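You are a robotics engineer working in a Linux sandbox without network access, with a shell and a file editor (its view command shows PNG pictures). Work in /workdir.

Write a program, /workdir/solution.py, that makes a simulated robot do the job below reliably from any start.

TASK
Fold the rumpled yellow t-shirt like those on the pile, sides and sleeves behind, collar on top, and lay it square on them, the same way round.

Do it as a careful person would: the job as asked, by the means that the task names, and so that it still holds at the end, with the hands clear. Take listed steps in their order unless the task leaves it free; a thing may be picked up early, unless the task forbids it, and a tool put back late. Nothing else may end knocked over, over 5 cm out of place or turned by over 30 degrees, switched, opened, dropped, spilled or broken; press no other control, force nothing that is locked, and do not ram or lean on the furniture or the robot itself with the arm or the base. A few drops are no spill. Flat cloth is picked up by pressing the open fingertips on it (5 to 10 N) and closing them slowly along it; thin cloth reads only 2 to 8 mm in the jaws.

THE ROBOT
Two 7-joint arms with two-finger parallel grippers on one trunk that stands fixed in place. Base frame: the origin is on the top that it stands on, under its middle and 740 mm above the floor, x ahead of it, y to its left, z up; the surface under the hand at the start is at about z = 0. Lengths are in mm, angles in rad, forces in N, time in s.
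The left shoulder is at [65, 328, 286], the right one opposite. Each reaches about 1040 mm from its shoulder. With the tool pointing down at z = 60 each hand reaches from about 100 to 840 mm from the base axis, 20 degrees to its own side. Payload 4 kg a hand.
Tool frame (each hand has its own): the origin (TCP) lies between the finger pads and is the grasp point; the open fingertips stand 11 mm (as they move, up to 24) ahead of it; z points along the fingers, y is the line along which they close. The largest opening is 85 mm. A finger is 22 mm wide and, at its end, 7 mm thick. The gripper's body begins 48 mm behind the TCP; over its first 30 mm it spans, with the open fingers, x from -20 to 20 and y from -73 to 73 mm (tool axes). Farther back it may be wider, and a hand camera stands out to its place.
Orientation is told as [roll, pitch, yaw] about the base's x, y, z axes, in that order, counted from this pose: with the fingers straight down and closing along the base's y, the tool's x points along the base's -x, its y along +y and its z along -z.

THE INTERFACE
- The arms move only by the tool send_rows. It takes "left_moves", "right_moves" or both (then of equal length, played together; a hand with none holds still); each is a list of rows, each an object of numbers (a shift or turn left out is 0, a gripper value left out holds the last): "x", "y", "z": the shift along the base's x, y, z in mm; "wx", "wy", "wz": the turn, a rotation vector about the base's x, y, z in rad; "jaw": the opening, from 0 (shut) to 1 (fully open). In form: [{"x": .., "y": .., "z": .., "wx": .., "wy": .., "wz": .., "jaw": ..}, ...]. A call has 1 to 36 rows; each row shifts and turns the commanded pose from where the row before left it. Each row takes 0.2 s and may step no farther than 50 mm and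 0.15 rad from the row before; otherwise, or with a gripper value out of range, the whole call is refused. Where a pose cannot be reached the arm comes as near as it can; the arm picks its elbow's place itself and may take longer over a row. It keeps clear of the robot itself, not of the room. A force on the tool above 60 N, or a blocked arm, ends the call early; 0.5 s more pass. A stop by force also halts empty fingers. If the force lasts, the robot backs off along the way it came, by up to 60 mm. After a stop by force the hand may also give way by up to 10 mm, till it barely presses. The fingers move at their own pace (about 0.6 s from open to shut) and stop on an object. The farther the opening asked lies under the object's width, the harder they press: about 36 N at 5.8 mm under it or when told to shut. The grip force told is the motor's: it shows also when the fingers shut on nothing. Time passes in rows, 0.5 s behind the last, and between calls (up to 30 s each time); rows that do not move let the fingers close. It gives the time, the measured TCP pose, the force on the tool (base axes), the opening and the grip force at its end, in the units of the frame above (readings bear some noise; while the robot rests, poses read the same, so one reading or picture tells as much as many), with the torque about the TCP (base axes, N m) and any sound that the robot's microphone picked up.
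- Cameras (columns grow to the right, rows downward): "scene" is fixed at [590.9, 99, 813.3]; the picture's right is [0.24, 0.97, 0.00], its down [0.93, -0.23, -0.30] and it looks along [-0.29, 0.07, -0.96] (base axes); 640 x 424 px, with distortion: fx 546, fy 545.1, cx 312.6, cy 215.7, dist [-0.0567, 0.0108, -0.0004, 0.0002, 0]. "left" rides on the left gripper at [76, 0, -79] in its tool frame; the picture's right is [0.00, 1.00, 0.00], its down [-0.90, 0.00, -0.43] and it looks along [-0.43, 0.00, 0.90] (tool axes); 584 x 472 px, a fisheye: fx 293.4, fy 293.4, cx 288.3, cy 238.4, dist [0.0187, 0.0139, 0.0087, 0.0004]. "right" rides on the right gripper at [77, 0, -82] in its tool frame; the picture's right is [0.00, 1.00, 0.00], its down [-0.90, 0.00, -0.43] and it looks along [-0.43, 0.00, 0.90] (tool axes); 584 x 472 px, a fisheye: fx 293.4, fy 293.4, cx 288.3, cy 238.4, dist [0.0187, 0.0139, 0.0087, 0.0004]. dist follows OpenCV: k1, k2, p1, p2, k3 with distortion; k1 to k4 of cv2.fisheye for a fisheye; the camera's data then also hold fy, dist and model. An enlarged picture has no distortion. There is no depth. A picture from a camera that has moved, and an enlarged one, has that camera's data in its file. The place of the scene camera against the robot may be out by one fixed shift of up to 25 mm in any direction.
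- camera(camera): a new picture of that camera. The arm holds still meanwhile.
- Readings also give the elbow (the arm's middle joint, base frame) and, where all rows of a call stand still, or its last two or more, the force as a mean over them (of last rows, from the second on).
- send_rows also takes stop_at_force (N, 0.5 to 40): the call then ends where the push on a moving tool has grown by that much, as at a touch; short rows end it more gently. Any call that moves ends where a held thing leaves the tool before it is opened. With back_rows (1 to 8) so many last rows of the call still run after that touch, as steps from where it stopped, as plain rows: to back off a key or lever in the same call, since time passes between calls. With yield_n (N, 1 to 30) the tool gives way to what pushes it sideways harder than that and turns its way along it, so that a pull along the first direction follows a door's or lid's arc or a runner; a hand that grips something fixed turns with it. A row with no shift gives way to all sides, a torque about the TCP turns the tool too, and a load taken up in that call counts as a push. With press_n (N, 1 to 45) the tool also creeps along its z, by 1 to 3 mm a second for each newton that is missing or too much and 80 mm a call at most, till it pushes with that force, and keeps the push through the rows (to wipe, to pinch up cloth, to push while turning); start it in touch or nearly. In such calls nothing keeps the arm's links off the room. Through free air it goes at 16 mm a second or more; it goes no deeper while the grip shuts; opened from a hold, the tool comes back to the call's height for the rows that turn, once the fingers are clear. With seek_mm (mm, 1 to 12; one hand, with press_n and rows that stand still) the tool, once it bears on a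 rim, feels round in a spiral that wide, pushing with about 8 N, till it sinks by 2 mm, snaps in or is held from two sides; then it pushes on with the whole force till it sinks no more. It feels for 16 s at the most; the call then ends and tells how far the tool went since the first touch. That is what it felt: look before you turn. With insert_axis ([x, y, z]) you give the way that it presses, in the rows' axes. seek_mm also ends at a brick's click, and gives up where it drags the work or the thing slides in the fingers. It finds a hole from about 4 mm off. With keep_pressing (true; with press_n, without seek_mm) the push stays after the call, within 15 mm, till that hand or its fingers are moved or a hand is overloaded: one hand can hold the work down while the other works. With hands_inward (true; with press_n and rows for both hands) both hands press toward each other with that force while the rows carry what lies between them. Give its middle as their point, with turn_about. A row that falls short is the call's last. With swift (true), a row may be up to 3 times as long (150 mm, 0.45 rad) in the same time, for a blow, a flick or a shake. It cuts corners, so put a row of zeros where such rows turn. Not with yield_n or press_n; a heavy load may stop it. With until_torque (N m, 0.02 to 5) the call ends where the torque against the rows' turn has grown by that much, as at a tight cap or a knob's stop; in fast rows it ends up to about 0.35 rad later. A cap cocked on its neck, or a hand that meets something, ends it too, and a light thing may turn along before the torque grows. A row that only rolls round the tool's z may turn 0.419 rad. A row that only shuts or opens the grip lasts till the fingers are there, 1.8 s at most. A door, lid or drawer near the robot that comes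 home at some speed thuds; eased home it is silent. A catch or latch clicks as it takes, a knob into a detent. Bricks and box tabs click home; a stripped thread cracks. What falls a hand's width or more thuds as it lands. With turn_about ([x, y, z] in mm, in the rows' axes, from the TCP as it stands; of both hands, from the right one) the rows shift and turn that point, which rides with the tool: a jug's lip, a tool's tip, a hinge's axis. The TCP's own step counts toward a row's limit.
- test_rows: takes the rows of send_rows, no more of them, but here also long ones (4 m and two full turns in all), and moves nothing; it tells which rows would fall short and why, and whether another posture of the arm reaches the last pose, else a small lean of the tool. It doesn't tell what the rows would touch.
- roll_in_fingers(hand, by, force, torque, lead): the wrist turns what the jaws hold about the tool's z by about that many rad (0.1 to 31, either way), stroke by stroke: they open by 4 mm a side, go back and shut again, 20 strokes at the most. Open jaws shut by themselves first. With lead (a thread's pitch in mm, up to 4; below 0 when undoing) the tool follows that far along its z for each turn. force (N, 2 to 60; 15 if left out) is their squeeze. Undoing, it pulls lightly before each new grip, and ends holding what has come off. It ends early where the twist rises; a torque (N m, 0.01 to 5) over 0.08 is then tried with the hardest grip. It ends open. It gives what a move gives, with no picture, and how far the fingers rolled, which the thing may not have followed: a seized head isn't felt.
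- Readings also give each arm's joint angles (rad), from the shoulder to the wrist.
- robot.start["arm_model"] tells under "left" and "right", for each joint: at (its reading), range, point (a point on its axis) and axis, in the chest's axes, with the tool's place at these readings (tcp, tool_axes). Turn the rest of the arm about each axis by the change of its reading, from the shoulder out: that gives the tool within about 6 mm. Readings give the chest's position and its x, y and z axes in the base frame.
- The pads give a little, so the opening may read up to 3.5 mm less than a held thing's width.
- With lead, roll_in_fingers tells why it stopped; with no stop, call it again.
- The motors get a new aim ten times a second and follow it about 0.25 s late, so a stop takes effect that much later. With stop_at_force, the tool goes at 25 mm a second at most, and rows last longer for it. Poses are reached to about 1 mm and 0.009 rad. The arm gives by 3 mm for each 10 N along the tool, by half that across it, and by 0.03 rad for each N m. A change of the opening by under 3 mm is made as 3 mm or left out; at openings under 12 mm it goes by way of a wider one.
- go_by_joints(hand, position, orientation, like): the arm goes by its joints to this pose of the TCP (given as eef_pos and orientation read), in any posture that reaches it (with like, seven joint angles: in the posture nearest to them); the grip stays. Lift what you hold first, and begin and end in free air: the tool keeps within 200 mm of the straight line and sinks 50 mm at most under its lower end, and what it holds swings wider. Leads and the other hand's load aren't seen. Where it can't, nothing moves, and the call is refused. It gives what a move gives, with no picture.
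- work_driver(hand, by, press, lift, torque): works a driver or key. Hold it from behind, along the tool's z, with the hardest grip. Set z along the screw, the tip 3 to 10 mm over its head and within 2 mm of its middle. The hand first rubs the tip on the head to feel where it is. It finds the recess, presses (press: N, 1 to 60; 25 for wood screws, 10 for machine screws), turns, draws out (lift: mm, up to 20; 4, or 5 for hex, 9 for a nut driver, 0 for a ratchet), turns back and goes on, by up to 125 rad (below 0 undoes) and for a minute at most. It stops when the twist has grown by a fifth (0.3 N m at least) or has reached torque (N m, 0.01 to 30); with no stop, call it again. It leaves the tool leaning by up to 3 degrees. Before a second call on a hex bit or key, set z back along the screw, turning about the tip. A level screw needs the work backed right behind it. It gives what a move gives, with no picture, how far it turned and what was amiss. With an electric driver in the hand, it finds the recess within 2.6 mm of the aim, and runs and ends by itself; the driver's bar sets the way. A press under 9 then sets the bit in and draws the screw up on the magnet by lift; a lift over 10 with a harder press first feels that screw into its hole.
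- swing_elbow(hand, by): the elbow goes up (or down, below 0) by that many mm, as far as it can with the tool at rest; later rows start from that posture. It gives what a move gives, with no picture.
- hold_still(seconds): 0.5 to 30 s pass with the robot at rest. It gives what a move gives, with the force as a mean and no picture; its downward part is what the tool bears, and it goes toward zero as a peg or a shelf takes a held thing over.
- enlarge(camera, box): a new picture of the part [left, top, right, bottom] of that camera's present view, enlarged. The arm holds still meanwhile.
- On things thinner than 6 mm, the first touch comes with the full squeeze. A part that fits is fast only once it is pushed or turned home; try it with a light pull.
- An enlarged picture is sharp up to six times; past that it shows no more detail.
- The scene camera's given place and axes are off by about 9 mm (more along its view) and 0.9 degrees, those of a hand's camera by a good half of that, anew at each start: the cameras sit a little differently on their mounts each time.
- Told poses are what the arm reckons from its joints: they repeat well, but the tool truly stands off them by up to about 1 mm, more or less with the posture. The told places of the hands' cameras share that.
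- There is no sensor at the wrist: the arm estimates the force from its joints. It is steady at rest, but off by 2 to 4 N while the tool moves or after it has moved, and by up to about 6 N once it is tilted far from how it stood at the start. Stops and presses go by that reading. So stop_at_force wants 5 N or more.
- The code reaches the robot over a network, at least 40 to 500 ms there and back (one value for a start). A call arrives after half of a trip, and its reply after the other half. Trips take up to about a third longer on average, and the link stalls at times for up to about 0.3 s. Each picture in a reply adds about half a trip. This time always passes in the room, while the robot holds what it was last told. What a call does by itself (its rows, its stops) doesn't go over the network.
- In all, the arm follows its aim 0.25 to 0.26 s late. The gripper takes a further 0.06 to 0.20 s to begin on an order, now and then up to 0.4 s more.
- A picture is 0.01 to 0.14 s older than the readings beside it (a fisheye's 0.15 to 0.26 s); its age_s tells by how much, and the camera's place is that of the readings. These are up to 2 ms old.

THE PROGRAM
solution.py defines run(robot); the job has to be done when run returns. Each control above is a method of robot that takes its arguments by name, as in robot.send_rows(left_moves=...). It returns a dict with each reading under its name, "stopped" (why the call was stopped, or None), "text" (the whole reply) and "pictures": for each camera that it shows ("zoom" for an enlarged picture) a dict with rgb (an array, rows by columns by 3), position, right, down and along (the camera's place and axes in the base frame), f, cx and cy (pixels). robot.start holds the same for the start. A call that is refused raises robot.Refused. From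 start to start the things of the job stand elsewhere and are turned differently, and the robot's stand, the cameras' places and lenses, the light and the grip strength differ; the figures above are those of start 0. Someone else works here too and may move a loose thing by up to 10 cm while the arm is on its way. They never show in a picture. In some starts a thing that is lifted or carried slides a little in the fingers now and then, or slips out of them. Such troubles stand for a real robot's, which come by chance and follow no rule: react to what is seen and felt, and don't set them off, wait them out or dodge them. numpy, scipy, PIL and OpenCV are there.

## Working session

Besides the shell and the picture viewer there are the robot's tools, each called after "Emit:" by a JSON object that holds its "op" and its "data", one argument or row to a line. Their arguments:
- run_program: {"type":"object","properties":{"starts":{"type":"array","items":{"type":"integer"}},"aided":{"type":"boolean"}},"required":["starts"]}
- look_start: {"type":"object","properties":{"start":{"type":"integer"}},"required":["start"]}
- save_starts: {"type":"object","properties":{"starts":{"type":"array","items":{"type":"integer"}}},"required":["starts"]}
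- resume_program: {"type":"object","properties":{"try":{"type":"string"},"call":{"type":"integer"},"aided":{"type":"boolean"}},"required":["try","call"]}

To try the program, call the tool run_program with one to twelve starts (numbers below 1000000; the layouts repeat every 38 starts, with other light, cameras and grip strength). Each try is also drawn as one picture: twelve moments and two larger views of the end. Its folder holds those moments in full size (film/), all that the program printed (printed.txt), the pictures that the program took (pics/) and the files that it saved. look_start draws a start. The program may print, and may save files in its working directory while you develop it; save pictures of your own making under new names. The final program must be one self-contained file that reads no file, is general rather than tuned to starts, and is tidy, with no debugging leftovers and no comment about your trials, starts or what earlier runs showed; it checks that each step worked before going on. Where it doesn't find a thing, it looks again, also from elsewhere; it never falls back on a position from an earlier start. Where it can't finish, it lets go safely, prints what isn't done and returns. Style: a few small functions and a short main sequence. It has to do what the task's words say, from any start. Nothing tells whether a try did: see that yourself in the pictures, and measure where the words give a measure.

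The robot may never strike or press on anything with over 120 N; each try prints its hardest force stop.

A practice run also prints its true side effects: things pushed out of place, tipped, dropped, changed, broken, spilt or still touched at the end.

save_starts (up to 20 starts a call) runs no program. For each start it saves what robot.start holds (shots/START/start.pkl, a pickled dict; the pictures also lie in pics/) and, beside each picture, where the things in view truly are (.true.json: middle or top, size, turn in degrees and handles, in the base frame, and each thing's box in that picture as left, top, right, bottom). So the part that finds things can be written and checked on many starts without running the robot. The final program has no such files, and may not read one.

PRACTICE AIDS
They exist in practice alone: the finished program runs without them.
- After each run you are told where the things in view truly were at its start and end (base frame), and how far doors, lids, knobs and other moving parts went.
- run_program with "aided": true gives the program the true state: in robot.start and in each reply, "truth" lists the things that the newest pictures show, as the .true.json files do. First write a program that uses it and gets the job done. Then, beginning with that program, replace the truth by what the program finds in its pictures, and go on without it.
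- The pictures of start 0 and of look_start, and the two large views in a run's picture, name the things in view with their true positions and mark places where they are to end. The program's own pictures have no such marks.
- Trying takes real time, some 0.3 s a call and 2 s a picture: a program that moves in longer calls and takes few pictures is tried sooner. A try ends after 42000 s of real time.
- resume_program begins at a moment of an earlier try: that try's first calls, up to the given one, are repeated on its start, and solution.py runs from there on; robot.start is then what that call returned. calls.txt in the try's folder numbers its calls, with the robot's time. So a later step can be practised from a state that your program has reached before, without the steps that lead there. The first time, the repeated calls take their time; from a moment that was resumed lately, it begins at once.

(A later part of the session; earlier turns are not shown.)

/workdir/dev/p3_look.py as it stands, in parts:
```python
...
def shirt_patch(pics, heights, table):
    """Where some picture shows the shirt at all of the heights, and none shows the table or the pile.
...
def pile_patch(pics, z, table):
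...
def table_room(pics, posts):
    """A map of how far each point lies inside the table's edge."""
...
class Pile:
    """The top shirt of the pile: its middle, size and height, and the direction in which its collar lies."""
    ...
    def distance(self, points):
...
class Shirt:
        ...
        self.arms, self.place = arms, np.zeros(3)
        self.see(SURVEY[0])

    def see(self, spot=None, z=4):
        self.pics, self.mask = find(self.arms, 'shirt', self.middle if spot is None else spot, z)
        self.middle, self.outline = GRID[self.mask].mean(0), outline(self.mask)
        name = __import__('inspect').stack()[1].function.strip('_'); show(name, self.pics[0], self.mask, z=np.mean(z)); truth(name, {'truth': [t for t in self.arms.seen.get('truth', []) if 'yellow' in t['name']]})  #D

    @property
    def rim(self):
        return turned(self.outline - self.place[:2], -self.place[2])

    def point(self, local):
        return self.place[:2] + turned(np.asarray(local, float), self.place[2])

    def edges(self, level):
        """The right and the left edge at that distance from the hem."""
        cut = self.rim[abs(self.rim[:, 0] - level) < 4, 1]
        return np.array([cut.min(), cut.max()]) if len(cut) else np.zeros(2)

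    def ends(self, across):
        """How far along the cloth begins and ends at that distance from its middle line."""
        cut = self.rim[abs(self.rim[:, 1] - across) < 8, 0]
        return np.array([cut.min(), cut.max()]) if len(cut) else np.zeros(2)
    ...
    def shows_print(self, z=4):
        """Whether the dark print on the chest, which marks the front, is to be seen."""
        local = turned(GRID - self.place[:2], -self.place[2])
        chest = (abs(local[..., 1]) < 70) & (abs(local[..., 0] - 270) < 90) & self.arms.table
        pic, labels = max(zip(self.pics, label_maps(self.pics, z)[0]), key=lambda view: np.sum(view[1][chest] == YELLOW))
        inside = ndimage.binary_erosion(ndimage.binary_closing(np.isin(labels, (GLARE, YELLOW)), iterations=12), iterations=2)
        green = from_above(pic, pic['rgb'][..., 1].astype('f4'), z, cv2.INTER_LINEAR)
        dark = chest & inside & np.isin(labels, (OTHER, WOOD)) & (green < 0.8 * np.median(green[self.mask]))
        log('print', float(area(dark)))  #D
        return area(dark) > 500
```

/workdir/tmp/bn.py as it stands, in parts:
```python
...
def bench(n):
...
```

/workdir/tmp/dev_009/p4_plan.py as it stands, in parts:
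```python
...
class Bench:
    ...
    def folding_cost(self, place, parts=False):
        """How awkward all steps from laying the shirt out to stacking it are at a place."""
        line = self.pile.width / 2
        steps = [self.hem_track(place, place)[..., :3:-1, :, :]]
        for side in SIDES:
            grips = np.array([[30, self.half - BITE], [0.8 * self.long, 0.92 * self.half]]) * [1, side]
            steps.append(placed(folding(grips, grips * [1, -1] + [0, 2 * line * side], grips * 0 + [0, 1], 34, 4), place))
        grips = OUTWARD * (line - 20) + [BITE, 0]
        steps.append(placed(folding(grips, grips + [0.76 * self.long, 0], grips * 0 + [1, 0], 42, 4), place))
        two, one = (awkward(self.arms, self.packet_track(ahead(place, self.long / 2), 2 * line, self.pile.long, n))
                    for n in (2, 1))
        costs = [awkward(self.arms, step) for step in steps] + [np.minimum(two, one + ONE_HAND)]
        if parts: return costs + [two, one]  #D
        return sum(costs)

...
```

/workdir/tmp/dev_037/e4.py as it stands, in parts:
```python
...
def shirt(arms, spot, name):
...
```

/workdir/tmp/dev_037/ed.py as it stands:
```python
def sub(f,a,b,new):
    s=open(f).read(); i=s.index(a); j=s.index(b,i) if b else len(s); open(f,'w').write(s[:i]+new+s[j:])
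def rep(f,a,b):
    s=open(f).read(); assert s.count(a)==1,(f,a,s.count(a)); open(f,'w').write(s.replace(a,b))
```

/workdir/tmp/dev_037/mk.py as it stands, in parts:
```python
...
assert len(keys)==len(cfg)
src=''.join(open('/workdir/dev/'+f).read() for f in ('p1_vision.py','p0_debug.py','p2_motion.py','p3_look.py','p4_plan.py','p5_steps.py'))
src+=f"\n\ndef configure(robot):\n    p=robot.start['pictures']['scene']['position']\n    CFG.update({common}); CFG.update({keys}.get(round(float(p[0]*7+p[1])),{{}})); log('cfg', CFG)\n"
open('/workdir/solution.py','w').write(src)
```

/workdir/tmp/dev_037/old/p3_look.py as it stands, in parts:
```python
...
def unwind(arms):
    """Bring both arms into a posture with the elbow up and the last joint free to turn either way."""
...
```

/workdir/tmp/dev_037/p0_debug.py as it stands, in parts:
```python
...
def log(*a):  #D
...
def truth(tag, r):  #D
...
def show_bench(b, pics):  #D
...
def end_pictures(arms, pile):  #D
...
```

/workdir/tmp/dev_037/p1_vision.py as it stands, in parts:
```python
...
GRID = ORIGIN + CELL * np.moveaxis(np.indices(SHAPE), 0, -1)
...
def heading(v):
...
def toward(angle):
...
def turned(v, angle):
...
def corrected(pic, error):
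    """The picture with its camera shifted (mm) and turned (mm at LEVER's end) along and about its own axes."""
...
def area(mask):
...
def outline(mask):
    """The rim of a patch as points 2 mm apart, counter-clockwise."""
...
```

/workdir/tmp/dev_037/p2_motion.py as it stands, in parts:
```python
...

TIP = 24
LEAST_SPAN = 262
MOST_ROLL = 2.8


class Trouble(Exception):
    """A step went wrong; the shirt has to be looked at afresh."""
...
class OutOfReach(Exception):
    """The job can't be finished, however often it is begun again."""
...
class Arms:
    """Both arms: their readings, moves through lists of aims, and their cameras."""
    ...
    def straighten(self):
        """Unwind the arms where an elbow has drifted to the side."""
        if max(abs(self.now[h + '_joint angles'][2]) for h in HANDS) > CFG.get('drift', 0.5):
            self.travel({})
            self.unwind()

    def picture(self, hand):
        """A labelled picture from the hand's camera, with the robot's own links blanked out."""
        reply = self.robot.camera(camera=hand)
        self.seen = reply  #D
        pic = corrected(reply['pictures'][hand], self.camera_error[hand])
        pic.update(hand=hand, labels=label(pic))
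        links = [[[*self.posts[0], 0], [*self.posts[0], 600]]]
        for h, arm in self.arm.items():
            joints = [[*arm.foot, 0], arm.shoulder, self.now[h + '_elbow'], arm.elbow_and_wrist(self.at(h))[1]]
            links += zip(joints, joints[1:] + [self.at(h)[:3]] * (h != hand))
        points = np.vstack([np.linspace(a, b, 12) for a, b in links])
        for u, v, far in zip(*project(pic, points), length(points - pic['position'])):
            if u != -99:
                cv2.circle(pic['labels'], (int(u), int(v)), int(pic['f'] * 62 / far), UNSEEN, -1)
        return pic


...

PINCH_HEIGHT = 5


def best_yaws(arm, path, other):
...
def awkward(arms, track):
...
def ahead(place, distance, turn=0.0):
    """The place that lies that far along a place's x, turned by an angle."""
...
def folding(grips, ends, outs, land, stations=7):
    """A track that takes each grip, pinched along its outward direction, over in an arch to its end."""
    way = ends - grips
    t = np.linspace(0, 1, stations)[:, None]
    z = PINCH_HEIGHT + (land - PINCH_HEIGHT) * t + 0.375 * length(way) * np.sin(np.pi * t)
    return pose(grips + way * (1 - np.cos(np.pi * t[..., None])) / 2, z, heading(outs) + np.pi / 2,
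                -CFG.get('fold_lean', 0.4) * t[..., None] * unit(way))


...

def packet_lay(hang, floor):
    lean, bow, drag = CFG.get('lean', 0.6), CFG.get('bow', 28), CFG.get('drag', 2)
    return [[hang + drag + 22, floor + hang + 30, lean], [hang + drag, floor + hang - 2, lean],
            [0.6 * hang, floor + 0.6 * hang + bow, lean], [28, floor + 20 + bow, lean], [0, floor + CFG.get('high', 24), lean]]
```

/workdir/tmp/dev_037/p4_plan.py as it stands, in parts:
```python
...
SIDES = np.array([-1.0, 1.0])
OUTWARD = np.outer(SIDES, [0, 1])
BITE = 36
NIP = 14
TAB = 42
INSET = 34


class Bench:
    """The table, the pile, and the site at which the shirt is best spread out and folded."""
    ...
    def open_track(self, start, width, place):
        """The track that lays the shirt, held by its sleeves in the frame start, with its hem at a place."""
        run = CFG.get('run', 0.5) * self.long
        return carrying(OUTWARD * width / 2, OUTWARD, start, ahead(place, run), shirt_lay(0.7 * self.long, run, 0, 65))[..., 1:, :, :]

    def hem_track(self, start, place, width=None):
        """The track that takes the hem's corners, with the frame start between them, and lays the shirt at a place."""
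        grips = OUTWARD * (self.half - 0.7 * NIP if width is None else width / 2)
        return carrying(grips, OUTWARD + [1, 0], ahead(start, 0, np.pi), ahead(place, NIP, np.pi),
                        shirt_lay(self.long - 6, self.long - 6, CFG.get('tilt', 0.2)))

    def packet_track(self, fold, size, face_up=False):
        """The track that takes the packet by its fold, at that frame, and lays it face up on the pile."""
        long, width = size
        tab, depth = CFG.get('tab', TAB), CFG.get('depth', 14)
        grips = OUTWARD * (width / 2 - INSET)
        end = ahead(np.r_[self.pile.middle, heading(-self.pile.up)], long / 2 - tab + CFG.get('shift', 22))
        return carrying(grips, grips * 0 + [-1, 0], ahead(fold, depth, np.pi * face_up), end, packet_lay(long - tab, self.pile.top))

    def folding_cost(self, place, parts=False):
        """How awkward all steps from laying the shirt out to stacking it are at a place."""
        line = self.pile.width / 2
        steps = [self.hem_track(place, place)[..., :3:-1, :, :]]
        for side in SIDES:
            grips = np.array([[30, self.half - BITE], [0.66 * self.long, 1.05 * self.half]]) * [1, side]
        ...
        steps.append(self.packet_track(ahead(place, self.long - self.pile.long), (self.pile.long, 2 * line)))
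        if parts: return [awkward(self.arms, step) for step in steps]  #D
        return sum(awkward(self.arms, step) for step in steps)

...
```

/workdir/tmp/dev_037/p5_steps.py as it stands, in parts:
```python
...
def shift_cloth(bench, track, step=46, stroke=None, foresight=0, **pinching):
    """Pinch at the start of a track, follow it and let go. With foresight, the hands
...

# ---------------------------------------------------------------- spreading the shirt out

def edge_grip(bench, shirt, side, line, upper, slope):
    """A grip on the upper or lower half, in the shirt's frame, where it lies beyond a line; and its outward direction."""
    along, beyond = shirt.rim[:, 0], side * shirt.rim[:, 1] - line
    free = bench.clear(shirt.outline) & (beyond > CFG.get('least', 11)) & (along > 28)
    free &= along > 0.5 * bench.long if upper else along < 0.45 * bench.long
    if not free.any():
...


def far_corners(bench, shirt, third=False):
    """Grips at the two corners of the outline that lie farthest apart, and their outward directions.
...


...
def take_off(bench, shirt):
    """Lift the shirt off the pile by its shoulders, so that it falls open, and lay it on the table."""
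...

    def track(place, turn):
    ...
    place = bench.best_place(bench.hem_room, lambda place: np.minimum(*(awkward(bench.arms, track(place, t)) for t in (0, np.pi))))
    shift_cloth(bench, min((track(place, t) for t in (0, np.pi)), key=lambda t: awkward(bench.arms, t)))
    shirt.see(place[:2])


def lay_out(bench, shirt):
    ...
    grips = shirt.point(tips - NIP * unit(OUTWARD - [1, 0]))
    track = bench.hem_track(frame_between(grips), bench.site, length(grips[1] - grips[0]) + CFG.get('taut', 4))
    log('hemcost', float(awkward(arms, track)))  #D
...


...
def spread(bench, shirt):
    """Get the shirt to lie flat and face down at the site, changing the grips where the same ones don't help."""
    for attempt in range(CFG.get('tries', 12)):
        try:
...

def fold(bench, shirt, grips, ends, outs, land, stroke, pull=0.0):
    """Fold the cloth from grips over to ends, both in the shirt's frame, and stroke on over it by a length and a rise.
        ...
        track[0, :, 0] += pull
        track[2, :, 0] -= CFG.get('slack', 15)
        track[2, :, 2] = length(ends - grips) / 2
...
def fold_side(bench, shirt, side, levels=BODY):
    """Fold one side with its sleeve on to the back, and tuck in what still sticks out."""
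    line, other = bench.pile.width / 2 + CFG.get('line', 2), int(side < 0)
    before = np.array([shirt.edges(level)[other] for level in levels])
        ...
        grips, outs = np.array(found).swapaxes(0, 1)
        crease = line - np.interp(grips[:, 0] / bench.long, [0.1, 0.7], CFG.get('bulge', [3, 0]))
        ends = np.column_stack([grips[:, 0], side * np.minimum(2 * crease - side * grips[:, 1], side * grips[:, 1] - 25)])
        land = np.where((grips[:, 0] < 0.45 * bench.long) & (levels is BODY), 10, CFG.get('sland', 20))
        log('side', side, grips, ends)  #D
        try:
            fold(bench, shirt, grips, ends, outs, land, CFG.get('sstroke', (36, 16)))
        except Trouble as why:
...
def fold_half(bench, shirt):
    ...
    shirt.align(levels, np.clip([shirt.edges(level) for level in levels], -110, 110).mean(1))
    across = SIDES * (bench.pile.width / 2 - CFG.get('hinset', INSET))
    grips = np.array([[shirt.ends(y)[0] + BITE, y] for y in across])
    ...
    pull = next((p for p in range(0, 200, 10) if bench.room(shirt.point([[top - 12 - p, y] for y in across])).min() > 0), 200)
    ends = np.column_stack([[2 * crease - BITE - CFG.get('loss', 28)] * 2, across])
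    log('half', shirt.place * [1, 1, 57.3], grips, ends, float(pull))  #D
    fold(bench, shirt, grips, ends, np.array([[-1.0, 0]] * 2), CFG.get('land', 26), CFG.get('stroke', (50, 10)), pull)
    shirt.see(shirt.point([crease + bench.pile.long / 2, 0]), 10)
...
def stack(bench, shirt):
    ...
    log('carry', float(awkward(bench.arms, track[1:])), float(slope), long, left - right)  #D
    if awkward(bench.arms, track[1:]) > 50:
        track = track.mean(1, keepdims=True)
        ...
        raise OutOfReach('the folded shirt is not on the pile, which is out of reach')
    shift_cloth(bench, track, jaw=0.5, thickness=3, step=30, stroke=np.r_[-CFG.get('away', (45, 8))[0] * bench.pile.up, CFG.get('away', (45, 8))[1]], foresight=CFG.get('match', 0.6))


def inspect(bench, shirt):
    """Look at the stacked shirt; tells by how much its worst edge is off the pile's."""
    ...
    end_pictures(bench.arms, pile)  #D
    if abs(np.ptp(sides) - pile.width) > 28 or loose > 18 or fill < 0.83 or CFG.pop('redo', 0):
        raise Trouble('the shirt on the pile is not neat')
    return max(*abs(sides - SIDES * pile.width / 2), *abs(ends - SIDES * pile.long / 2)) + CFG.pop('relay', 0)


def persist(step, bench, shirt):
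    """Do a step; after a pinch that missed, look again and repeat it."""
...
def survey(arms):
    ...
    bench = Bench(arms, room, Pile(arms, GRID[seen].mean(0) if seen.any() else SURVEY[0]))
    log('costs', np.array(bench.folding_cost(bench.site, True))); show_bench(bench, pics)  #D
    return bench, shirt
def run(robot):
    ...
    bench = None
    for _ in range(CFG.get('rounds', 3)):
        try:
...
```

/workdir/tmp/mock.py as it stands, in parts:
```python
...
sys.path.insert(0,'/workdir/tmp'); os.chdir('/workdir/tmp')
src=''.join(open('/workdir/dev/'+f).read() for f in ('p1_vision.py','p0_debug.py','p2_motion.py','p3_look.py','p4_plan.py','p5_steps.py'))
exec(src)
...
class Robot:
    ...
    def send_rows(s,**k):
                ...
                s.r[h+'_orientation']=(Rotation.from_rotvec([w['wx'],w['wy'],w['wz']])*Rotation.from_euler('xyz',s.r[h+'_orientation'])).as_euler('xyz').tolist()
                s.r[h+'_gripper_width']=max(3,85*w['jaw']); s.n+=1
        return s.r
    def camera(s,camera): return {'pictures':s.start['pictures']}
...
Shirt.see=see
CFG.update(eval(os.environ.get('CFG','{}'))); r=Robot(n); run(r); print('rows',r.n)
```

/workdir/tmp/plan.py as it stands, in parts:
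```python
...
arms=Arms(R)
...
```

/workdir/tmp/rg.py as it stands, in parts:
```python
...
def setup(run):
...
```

```bash
cd /workdir/dev; python3 - <<'E'
from ed import *
import re
f='p2_motion.py'
rep(f,"CFG.get('drift', 0.5)","0.5")
rep(f,"-CFG.get('fold_lean', 0.4)","-0.4")
rep(f,'''TIP = 24
LEAST_SPAN = 262
MOST_ROLL = 2.8
''','''TIP = 24          # from the TCP to the shut fingertips
LEAST_SPAN = 262  # from shoulder to wrist, with the elbow fully bent
MOST_ROLL = 2.8   # of the last joint, to either side
''')
sub(f,"def packet_lay",None,'''def packet_lay(hang, floor, lean=0.6):
    """The stations that set the hanging packet's collar on a floor and lower the rest in a bow."""
    return [[hang + 24, floor + hang + 30, lean], [hang + 2, floor + hang - 2, lean],
            [0.6 * hang, floor + 0.6 * hang + 28, lean], [28, floor + 48, lean], [0, floor + 24, lean]]
''')
f='p4_plan.py'
rep(f,"CFG.get('run', 0.5) * self.long","self.long / 2")
rep(f,"CFG.get('tilt', 0.2)","0.2")
rep(f,"        tab, depth = CFG.get('tab', TAB), CFG.get('depth', 14)\n","")
rep(f,"long / 2 - tab + CFG.get('shift', 22))","long / 2 - TAB + 22)")
rep(f,"ahead(fold, depth, np.pi * face_up), end, packet_lay(long - tab, self.pile.top))","ahead(fold, NIP, np.pi * face_up), end, packet_lay(long - TAB, self.pile.top))")
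rep(f,'''BITE = 36
NIP = 14
TAB = 42
INSET = 34
''','''BITE = 36   # how far inside an edge a deep pinch is made
NIP = 14    # the same for a shallow one
TAB = 42    # how much of the folded shirt, the packet, a pinch takes up
INSET = 34  # from the packet's sides to the grips
''')
rep(f,"def folding_cost(self, place, parts=False):","def folding_cost(self, place):")
rep(f,"        if parts: return [awkward(self.arms, step) for step in steps]  #D\n","")
f='p5_steps.py'
rep(f,"CFG.get('least', 11)","11")
rep(f,"CFG.get('taut', 4)","4")
rep(f,"CFG.get('tries', 12)","LIFTS")
rep(f,"CFG.get('slack', 15)","15")
rep(f,"CFG.get('line', 2)","2")
rep(f,"CFG.get('bulge', [3, 0])","[3, 0]")
rep(f,"CFG.get('sland', 20)","20")
rep(f,"CFG.get('sstroke', (36, 16))","(36, 16)")
rep(f,"CFG.get('hinset', INSET)","INSET")
rep(f,"CFG.get('loss', 28)","28")
rep(f,"CFG.get('land', 26), CFG.get('stroke', (50, 10))","26, (50, 10)")
rep(f,"stroke=np.r_[-CFG.get('away', (45, 8))[0] * bench.pile.up, CFG.get('away', (45, 8))[1]], foresight=CFG.get('match', 0.6))","stroke=np.r_[-45 * bench.pile.up, 8], foresight=0.6)")
rep(f," or CFG.pop('redo', 0)","")
rep(f," + CFG.pop('relay', 0)","")
rep(f,"CFG.get('rounds', 3)","ROUNDS")
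rep(f,"    log('costs', np.array(bench.folding_cost(bench.site, True))); show_bench(bench, pics)  #D","    show_bench(bench, pics)  #D")
rep(f,'''# ---------------------------------------------------------------- spreading the shirt out

''','''# ---------------------------------------------------------------- spreading the shirt out

LIFTS = 12


''')
s=open(f).read(); i=s.index('def edge_grip'); j=s.index('def far_corners'); eg=s[i:j]; s=s[:i]+s[j:]
k=s.index('def fold(bench'); s=s[:k]+eg+s[k:]; open(f,'w').write(s)
rep(f,'''def persist(step''','''# ---------------------------------------------------------------- the job

ROUNDS = 3


def persist(step''')
rep(f,'''    shift_cloth(bench, min((track(place, t) for t in (0, np.pi)), key=lambda t: awkward(bench.arms, t)))
''','''    best = min((track(place, t) for t in (0, np.pi)), key=lambda t: awkward(bench.arms, t))
    log('takeoff', float(awkward(bench.arms, best)), float(awkward(bench.arms, best[1:])))  #D
    if awkward(bench.arms, best) > TOO_AWKWARD:
        raise OutOfReach('the shirt on the pile is not neat, and too far off to be taken back')
    shift_cloth(bench, best)
''')
rep('p2_motion.py',"PINCH_HEIGHT = 5\n","PINCH_HEIGHT = 5\nTOO_AWKWARD = 50\n")
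s=open(f).read().replace("track[1:]) > 50:","track[1:]) > TOO_AWKWARD:"); open(f,'w').write(s)
rep('p2_motion.py','''        reply = self.robot.camera(camera=hand)
        self.seen = reply  #D
        pic = corrected(reply['pictures'][hand], self.camera_error[hand])
''','''        reply = self.robot.camera(camera=hand)
        self.seen = reply  #D
        pic = corrected(reply['pictures'][hand], self.camera_error[hand])
''')
rep('mk.py',"log('cfg', CFG)","log('cfg', CFG); globals().update({{k:v for k,v in CFG.items() if k.isupper()}})")
E
grep -n "CFG" p[2-5]*.py | cut -c1-150; grep -h "^track take_off" ../runs/*/log.txt | cut -c1-60; grep -l "^track take_off" ../runs/*/log.txt
```

```text
p5_steps.py:70:    if CFG.get('probe') and step == 30: return probed(bench, paths, stroke)  #D
p5_steps.py:135:    if (h := CFG.pop('slip', None)): arms.move({h: arms.at(h, jaw=0.5)}); check_hold(arms, HANDS)  #D
p5_steps.py:217:            if attempt == CFG.get('scramble'): open_out(bench, shirt, *far_corners(bench, shirt, True)); continue  #D
p5_steps.py:422:    if 'resume' in CFG: return resumed(robot)  #D
track take_off 224.28 right: [524.44, 306.81, 5.0, 1.61, 0.1
track take_off 177.47 left: [809.16, -127.72, 5.0, -0.33, 0.
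track take_off 224.19 right: [374.39, 266.83, 5.0, 6.7, 0.0,
track take_off 224.19 right: [374.39, 266.83, 5.0, 6.7, 0.0,
track take_off 224.33 right: [524.54, 306.92, 5.0, 1.61, 0.1
track take_off 115.98 right: [376.05, 273.24, 5.0, 6.93, 0.0
track take_off 168.75 left: [808.45, -123.98, 5.0, 0.05, 0.4
track take_off 208.03 left: [909.66, -125.58, 5.0, 0.06, 0.7
track take_off 208.03 left: [909.66, -125.58, 5.0, 0.06, 0.7
track take_off 208.03 left: [909.66, -125.58, 5.0, 0.06, 0.7
track take_off 208.03 left: [909.66, -125.58, 5.0, 0.06, 0.7
track take_off 208.03 left: [909.66, -125.58, 5.0, 0.06, 0.7
track take_off 208.03 left: [909.66, -125.58, 5.0, 0.06, 0.7
track take_off 208.03 left: [909.66, -125.58, 5.0, 0.06, 0.7
track take_off 208.03 left: [909.66, -125.58, 5.0, 0.06, 0.7
track take_off 208.03 left: [909.66, -125.58, 5.0, 0.06, 0.7
track take_off 208.03 left: [909.66, -125.58, 5.0, 0.06, 0.7
../runs/016_start4/log.txt
../runs/023_start13/log.txt
../runs/023_start18/log.txt
../runs/023_start4/log.txt
../runs/030_start56/log.txt
../runs/037_start317/log.txt
../runs/037_start328/log.txt
```

```bash
cd /workdir/tmp; cat > as.py <<'E'
# pile-coloured area away from the pile in the inspection pictures
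import sys; from rg import *
for run in sys.argv[1:]:
    P,k,E=setup(run); L=open(f'/workdir/runs/{run}/log.txt').read()
    room=NEW.table_room([p for i in range(k+4,k+12,2) for p in two(NEW,P,i,E=E)],POSTS)
    m=re.findall(r'^pile (\[.*?\]) (\S+) (\S+) (\S+) (\S+)',L,re.M)[-1]; p=NEW.Pile.__new__(NEW.Pile); p.middle=np.array(eval(m[0])); p.width,p.long,p.top=map(float,m[1:4]); p.up=NEW.toward(np.radians(float(m[4])))
    i=max(i for i in range(len(P)-1) if P[i]['hand']=='left' and P[i+1]['hand']=='right' and P[i+1]['position'][2]>250)
    mask=NEW.pile_patch(two(NEW,P,i,E=E),p.top/2,room>0)
    print(run,NEW.area(mask),p.distance(NEW.GRID[mask]).max(initial=-99).round(),flush=True)
E
(python3 as.py 037_start306 037_start231 037_start325 034_start66 034_start78 037_start89 037_start329 & python3 as.py 037_start309 037_start317 037_start303 037_start55 034_start132 034_start119 037_start320; wait)
python3 - <<'E'
import glob,re,numpy as np
n=0
for f in sorted(glob.glob('/workdir/runs/*/log.txt')):
    L=open(f).read(); p=[np.array(eval(m)) for m in re.findall(r'^pile (\[.*?\])',L,re.M)]
    c=re.findall(r'TRUE (\w+) name=yellow t-shirt centre=(\[.*?\])',L)
    n+=1
    if len(p)>1 and np.ptp(np.array(p)[:,:2],axis=0).max()>12: print(f,'pile',np.ptp(p,axis=0))
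    if len(c)>1 and c[1][0] in('fold_and_stack',) and np.abs(np.array(eval(c[0][1]))-eval(c[1][1])).max()>3: print(f,c[:2])
print(n)
E
```

```text
037_start306 540.0 -8.0
037_start309 1132.0 -6.0
037_start231 2504.0 629.0
037_start317 2244.0 596.0
037_start325 2984.0 -5.0
034_start66 1244.0 8.0
037_start303 1364.0 -8.0
034_start78 280.0 6.0
037_start55 456.0 4.0
037_start89 2416.0 6.0
034_start132 0.0 -99.0
034_start119 1920.0 -6.0
037_start329 844.0 628.0
037_start320 148.0 9.0
/workdir/runs/010_start2/log.txt pile [ 8.74 17.59]
/workdir/runs/037_start317/log.txt pile [14.52  4.11]
196
```

```bash
cd /workdir/dev; python3 - <<'E'
from ed import *
f='p5_steps.py'
rep(f,"    if awkward(bench.arms, best) > TOO_AWKWARD:","    if awkward(bench.arms, best[1:]) > TOO_AWKWARD:")
sub(f,"def inspect(","# ------",'''def sticking_out(bench, shirt):
    """How far a loose part juts from the sides of the stacked shirt."""
    rim = shirt.local(outline(shirt_patch(shirt.pics, bench.pile.top + 8, bench.arms.table)))
    reaches = [side * rim[(side * rim[:, 1] > 50) & (abs(rim[:, 0]) < 90), 1] for side in SIDES]
    return max(reach.max() - np.percentile(reach, 60) if len(reach) else np.inf for reach in reaches)


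def inspect(bench, shirt):
    """Check that the stacked shirt is neat; tells by how much its worst edge is off the pile's."""
    pile = bench.pile
    shirt.see(pile.middle, pile.top + np.array([4, 26]))
    shirt.place = np.r_[pile.middle, heading(pile.up)]
    sides = np.median([shirt.edges(level) for level in range(-70, 61, 10)], 0)
    ends = np.array([np.median([shirt.ends(y)[0] for y in (-60, 0, 60)]), shirt.rim[:, 0].max()])
    fill = area(shirt.mask) / np.prod(cv2.minAreaRect(shirt.rim.astype('f4'))[1])
    log('end', sides, ends, 'loose', float(sticking_out(bench, shirt)), 'fill', float(fill)); truth('end', bench.arms.seen)  #D
    end_pictures(bench.arms, pile)  #D
    around = bench.arms.table & (abs(pile.distance(GRID) - 100) < 65)
    if area(pile_patch(shirt.pics, pile.top / 2, around)) > 2000:
        raise Trouble('the pile has been moved from under the shirt')
    if abs(np.ptp(sides) - pile.width) > 28 or sticking_out(bench, shirt) > 18 or fill < 0.83:
        raise Trouble('the shirt on the pile is not neat')
    return max(*abs(sides - SIDES * pile.width / 2), *abs(ends - SIDES * pile.long / 2))


''')
rep('p3_look.py','''    @property
    def rim(self):
        return turned(self.outline - self.place[:2], -self.place[2])

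''','''    @property
    def rim(self):
        return self.local(self.outline)

    def local(self, points):
        return turned(points - self.place[:2], -self.place[2])

''')
rep('p3_look.py',"        local = turned(GRID - self.place[:2], -self.place[2])\n        chest = (abs(local[..., 1]) < 70) & (abs(local[..., 0] - 270) < 90) & self.arms.table\n","        chest = np.all(abs(self.local(GRID) - [270, 0]) < [90, 70], -1) & self.arms.table\n")
E
cd ../tmp; sed -i 's/max(3,85/max(4,85/' mock.py; cat > to.py <<'E'
import sys,re
src=open('mock.py').read().replace("CFG.update(eval(os.environ.get('CFG','{}'))); r=Robot(n); run(r); print('rows',r.n)","")
exec(src)
r=Robot(n); arms=Arms(r); arms.unwind(); b=Bench.__new__(Bench); b.arms,b.room_map,b.pile=arms,room,Pile(); arms.pile=b.pile; b.half,b.long=.85*pl.width,1.92*pl.long
def shift_cloth(*a): sys.exit()
try: take_off(b,None)
except OutOfReach: print('OOR')
E
for n in 24 13 18 4 3 22 0 11; do echo $n $(python3 to.py $n | grep -E "takeoff|OOR"); done
```

```text
24 takeoff 247.23 68.91 OOR
13 takeoff 219.39 38.99
18 takeoff 201.2 4.52
4 takeoff 202.07 9.16
3 takeoff 204.14 17.27
22 takeoff 213.1 28.71
0 takeoff 206.94 8.5
11 takeoff 201.91 4.29
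```

```bash
cd /workdir; grep -n -A14 "^carry" runs/037_start328/log.txt | cut -c1-250; python3 dev/mont.py 2 600 runs/037_start328/z_end1.png runs/037_start328/z_side1.png runs/037_start328/d*inspect.png runs/037_start328/d*fold_half.png
```

```text
98:carry 297.69 0.01 229.5 178.41
99-track stack 2.81 right: [462.91, -112.91, 8.84, 2.04, 0.22, -0.43, 0.0] -> [986.7, -283.45, 60.0, 3.2, 0.82, 0.64, 0.0]
100-  travel[20] t=284.1 r=1884 l:[390, 381, 400] F[-1, -2, 2] w84.7 q-0.2,0.1 r:[457, -103, 130] F[-1, 1, 0] w42.0 q-0.1,-2.3
101-  pinch[3] t=285.8 r=1894 l:[390, 381, 400] F[-1, -2, 2] w84.7 q-0.2,0.1 r:[458, -104, 30] F[-1, 0, 1] w42.0 q-0.0,-2.4
102-  pinch[9] t=289.6 r=1967 l:[390, 381, 400] F[-1, -2, 2] w84.7 q-0.2,0.1 r:[460, -105, 28] F[-2, 0, 7] w4.0 q-0.0,-2.4
103-  follow[36] t=297.6 r=2105 l:[390, 381, 400] F[-1, -2, 2] w84.7 q-0.2,0.1 r:[966, -219, 148] F[0, -1, 0] w3.6 q-1.3,0.3
104-  follow[5] t=299.4 r=2142 l:[390, 381, 400] F[-1, -2, 2] w84.7 q-0.2,0.1 r:[970, -295, 70] F[-1, 1, 2] w3.6 q-1.3,0.5
105-  let_go[3] t=302.0 r=2185 l:[390, 381, 400] F[-1, -2, 2] w84.7 q-0.2,0.1 r:[972, -340, 76] F[-1, 0, 0] w27.6 q-1.3,0.6
106-  let_go[3] t=304.2 r=2187 l:[390, 381, 400] F[-1, -2, 2] w84.7 q-0.2,0.1 r:[972, -356, 166] F[0, -1, 1] w27.6 q-1.4,0.5
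107-  travel[18] t=308.7 r=2191 l:[391, 379, 400] F[0, -2, 0] w84.7 q-0.2,0.1 r:[389, -379, 400] F[1, 1, 0] w85.1 q-1.4,-0.1
108-  travel[13] t=318.3 r=2199 l:[672, 76, 309] F[0, 0, 0] w84.7 q-0.0,-0.2 r:[646, -321, 356] F[-2, 0, 1] w85.1 q0.0,-0.2
109-   TRUE inspect name=yellow t-shirt centre=[980.0, -179.0, 60.0] corners=[[902.0, -71.0, 51.0], [916.0, -283.0, 51.0], [1010.0, -300.0, 67.0], [1031.0, -54.0, 68.0]] top_z=90.0 own_corners=[[951.0, -125.0, 56.0], [993.0, -155.0, 43.0], [963.0, -1
110-end [-71.8, 63.16] [-98.89, 125.96] loose 5.64 fill 0.84
111-   TRUE end name=yellow t-shirt centre=[980.0, -179.0, 60.0] corners=[[902.0, -71.0, 51.0], [916.0, -283.0, 51.0], [1010.0, -300.0, 67.0], [1031.0, -54.0, 68.0]] top_z=90.0 own_corners=[[951.0, -125.0, 56.0], [993.0, -155.0, 43.0], [963.0, -106.0
112-  travel[17] t=325.0 r=2209 l:[390, 380, 400] F[0, -2, -1] w84.7 q0.0,0.2 r:[721, -211, 81] F[-3, -2, 2] w85.1 q0.2,-0.1
```

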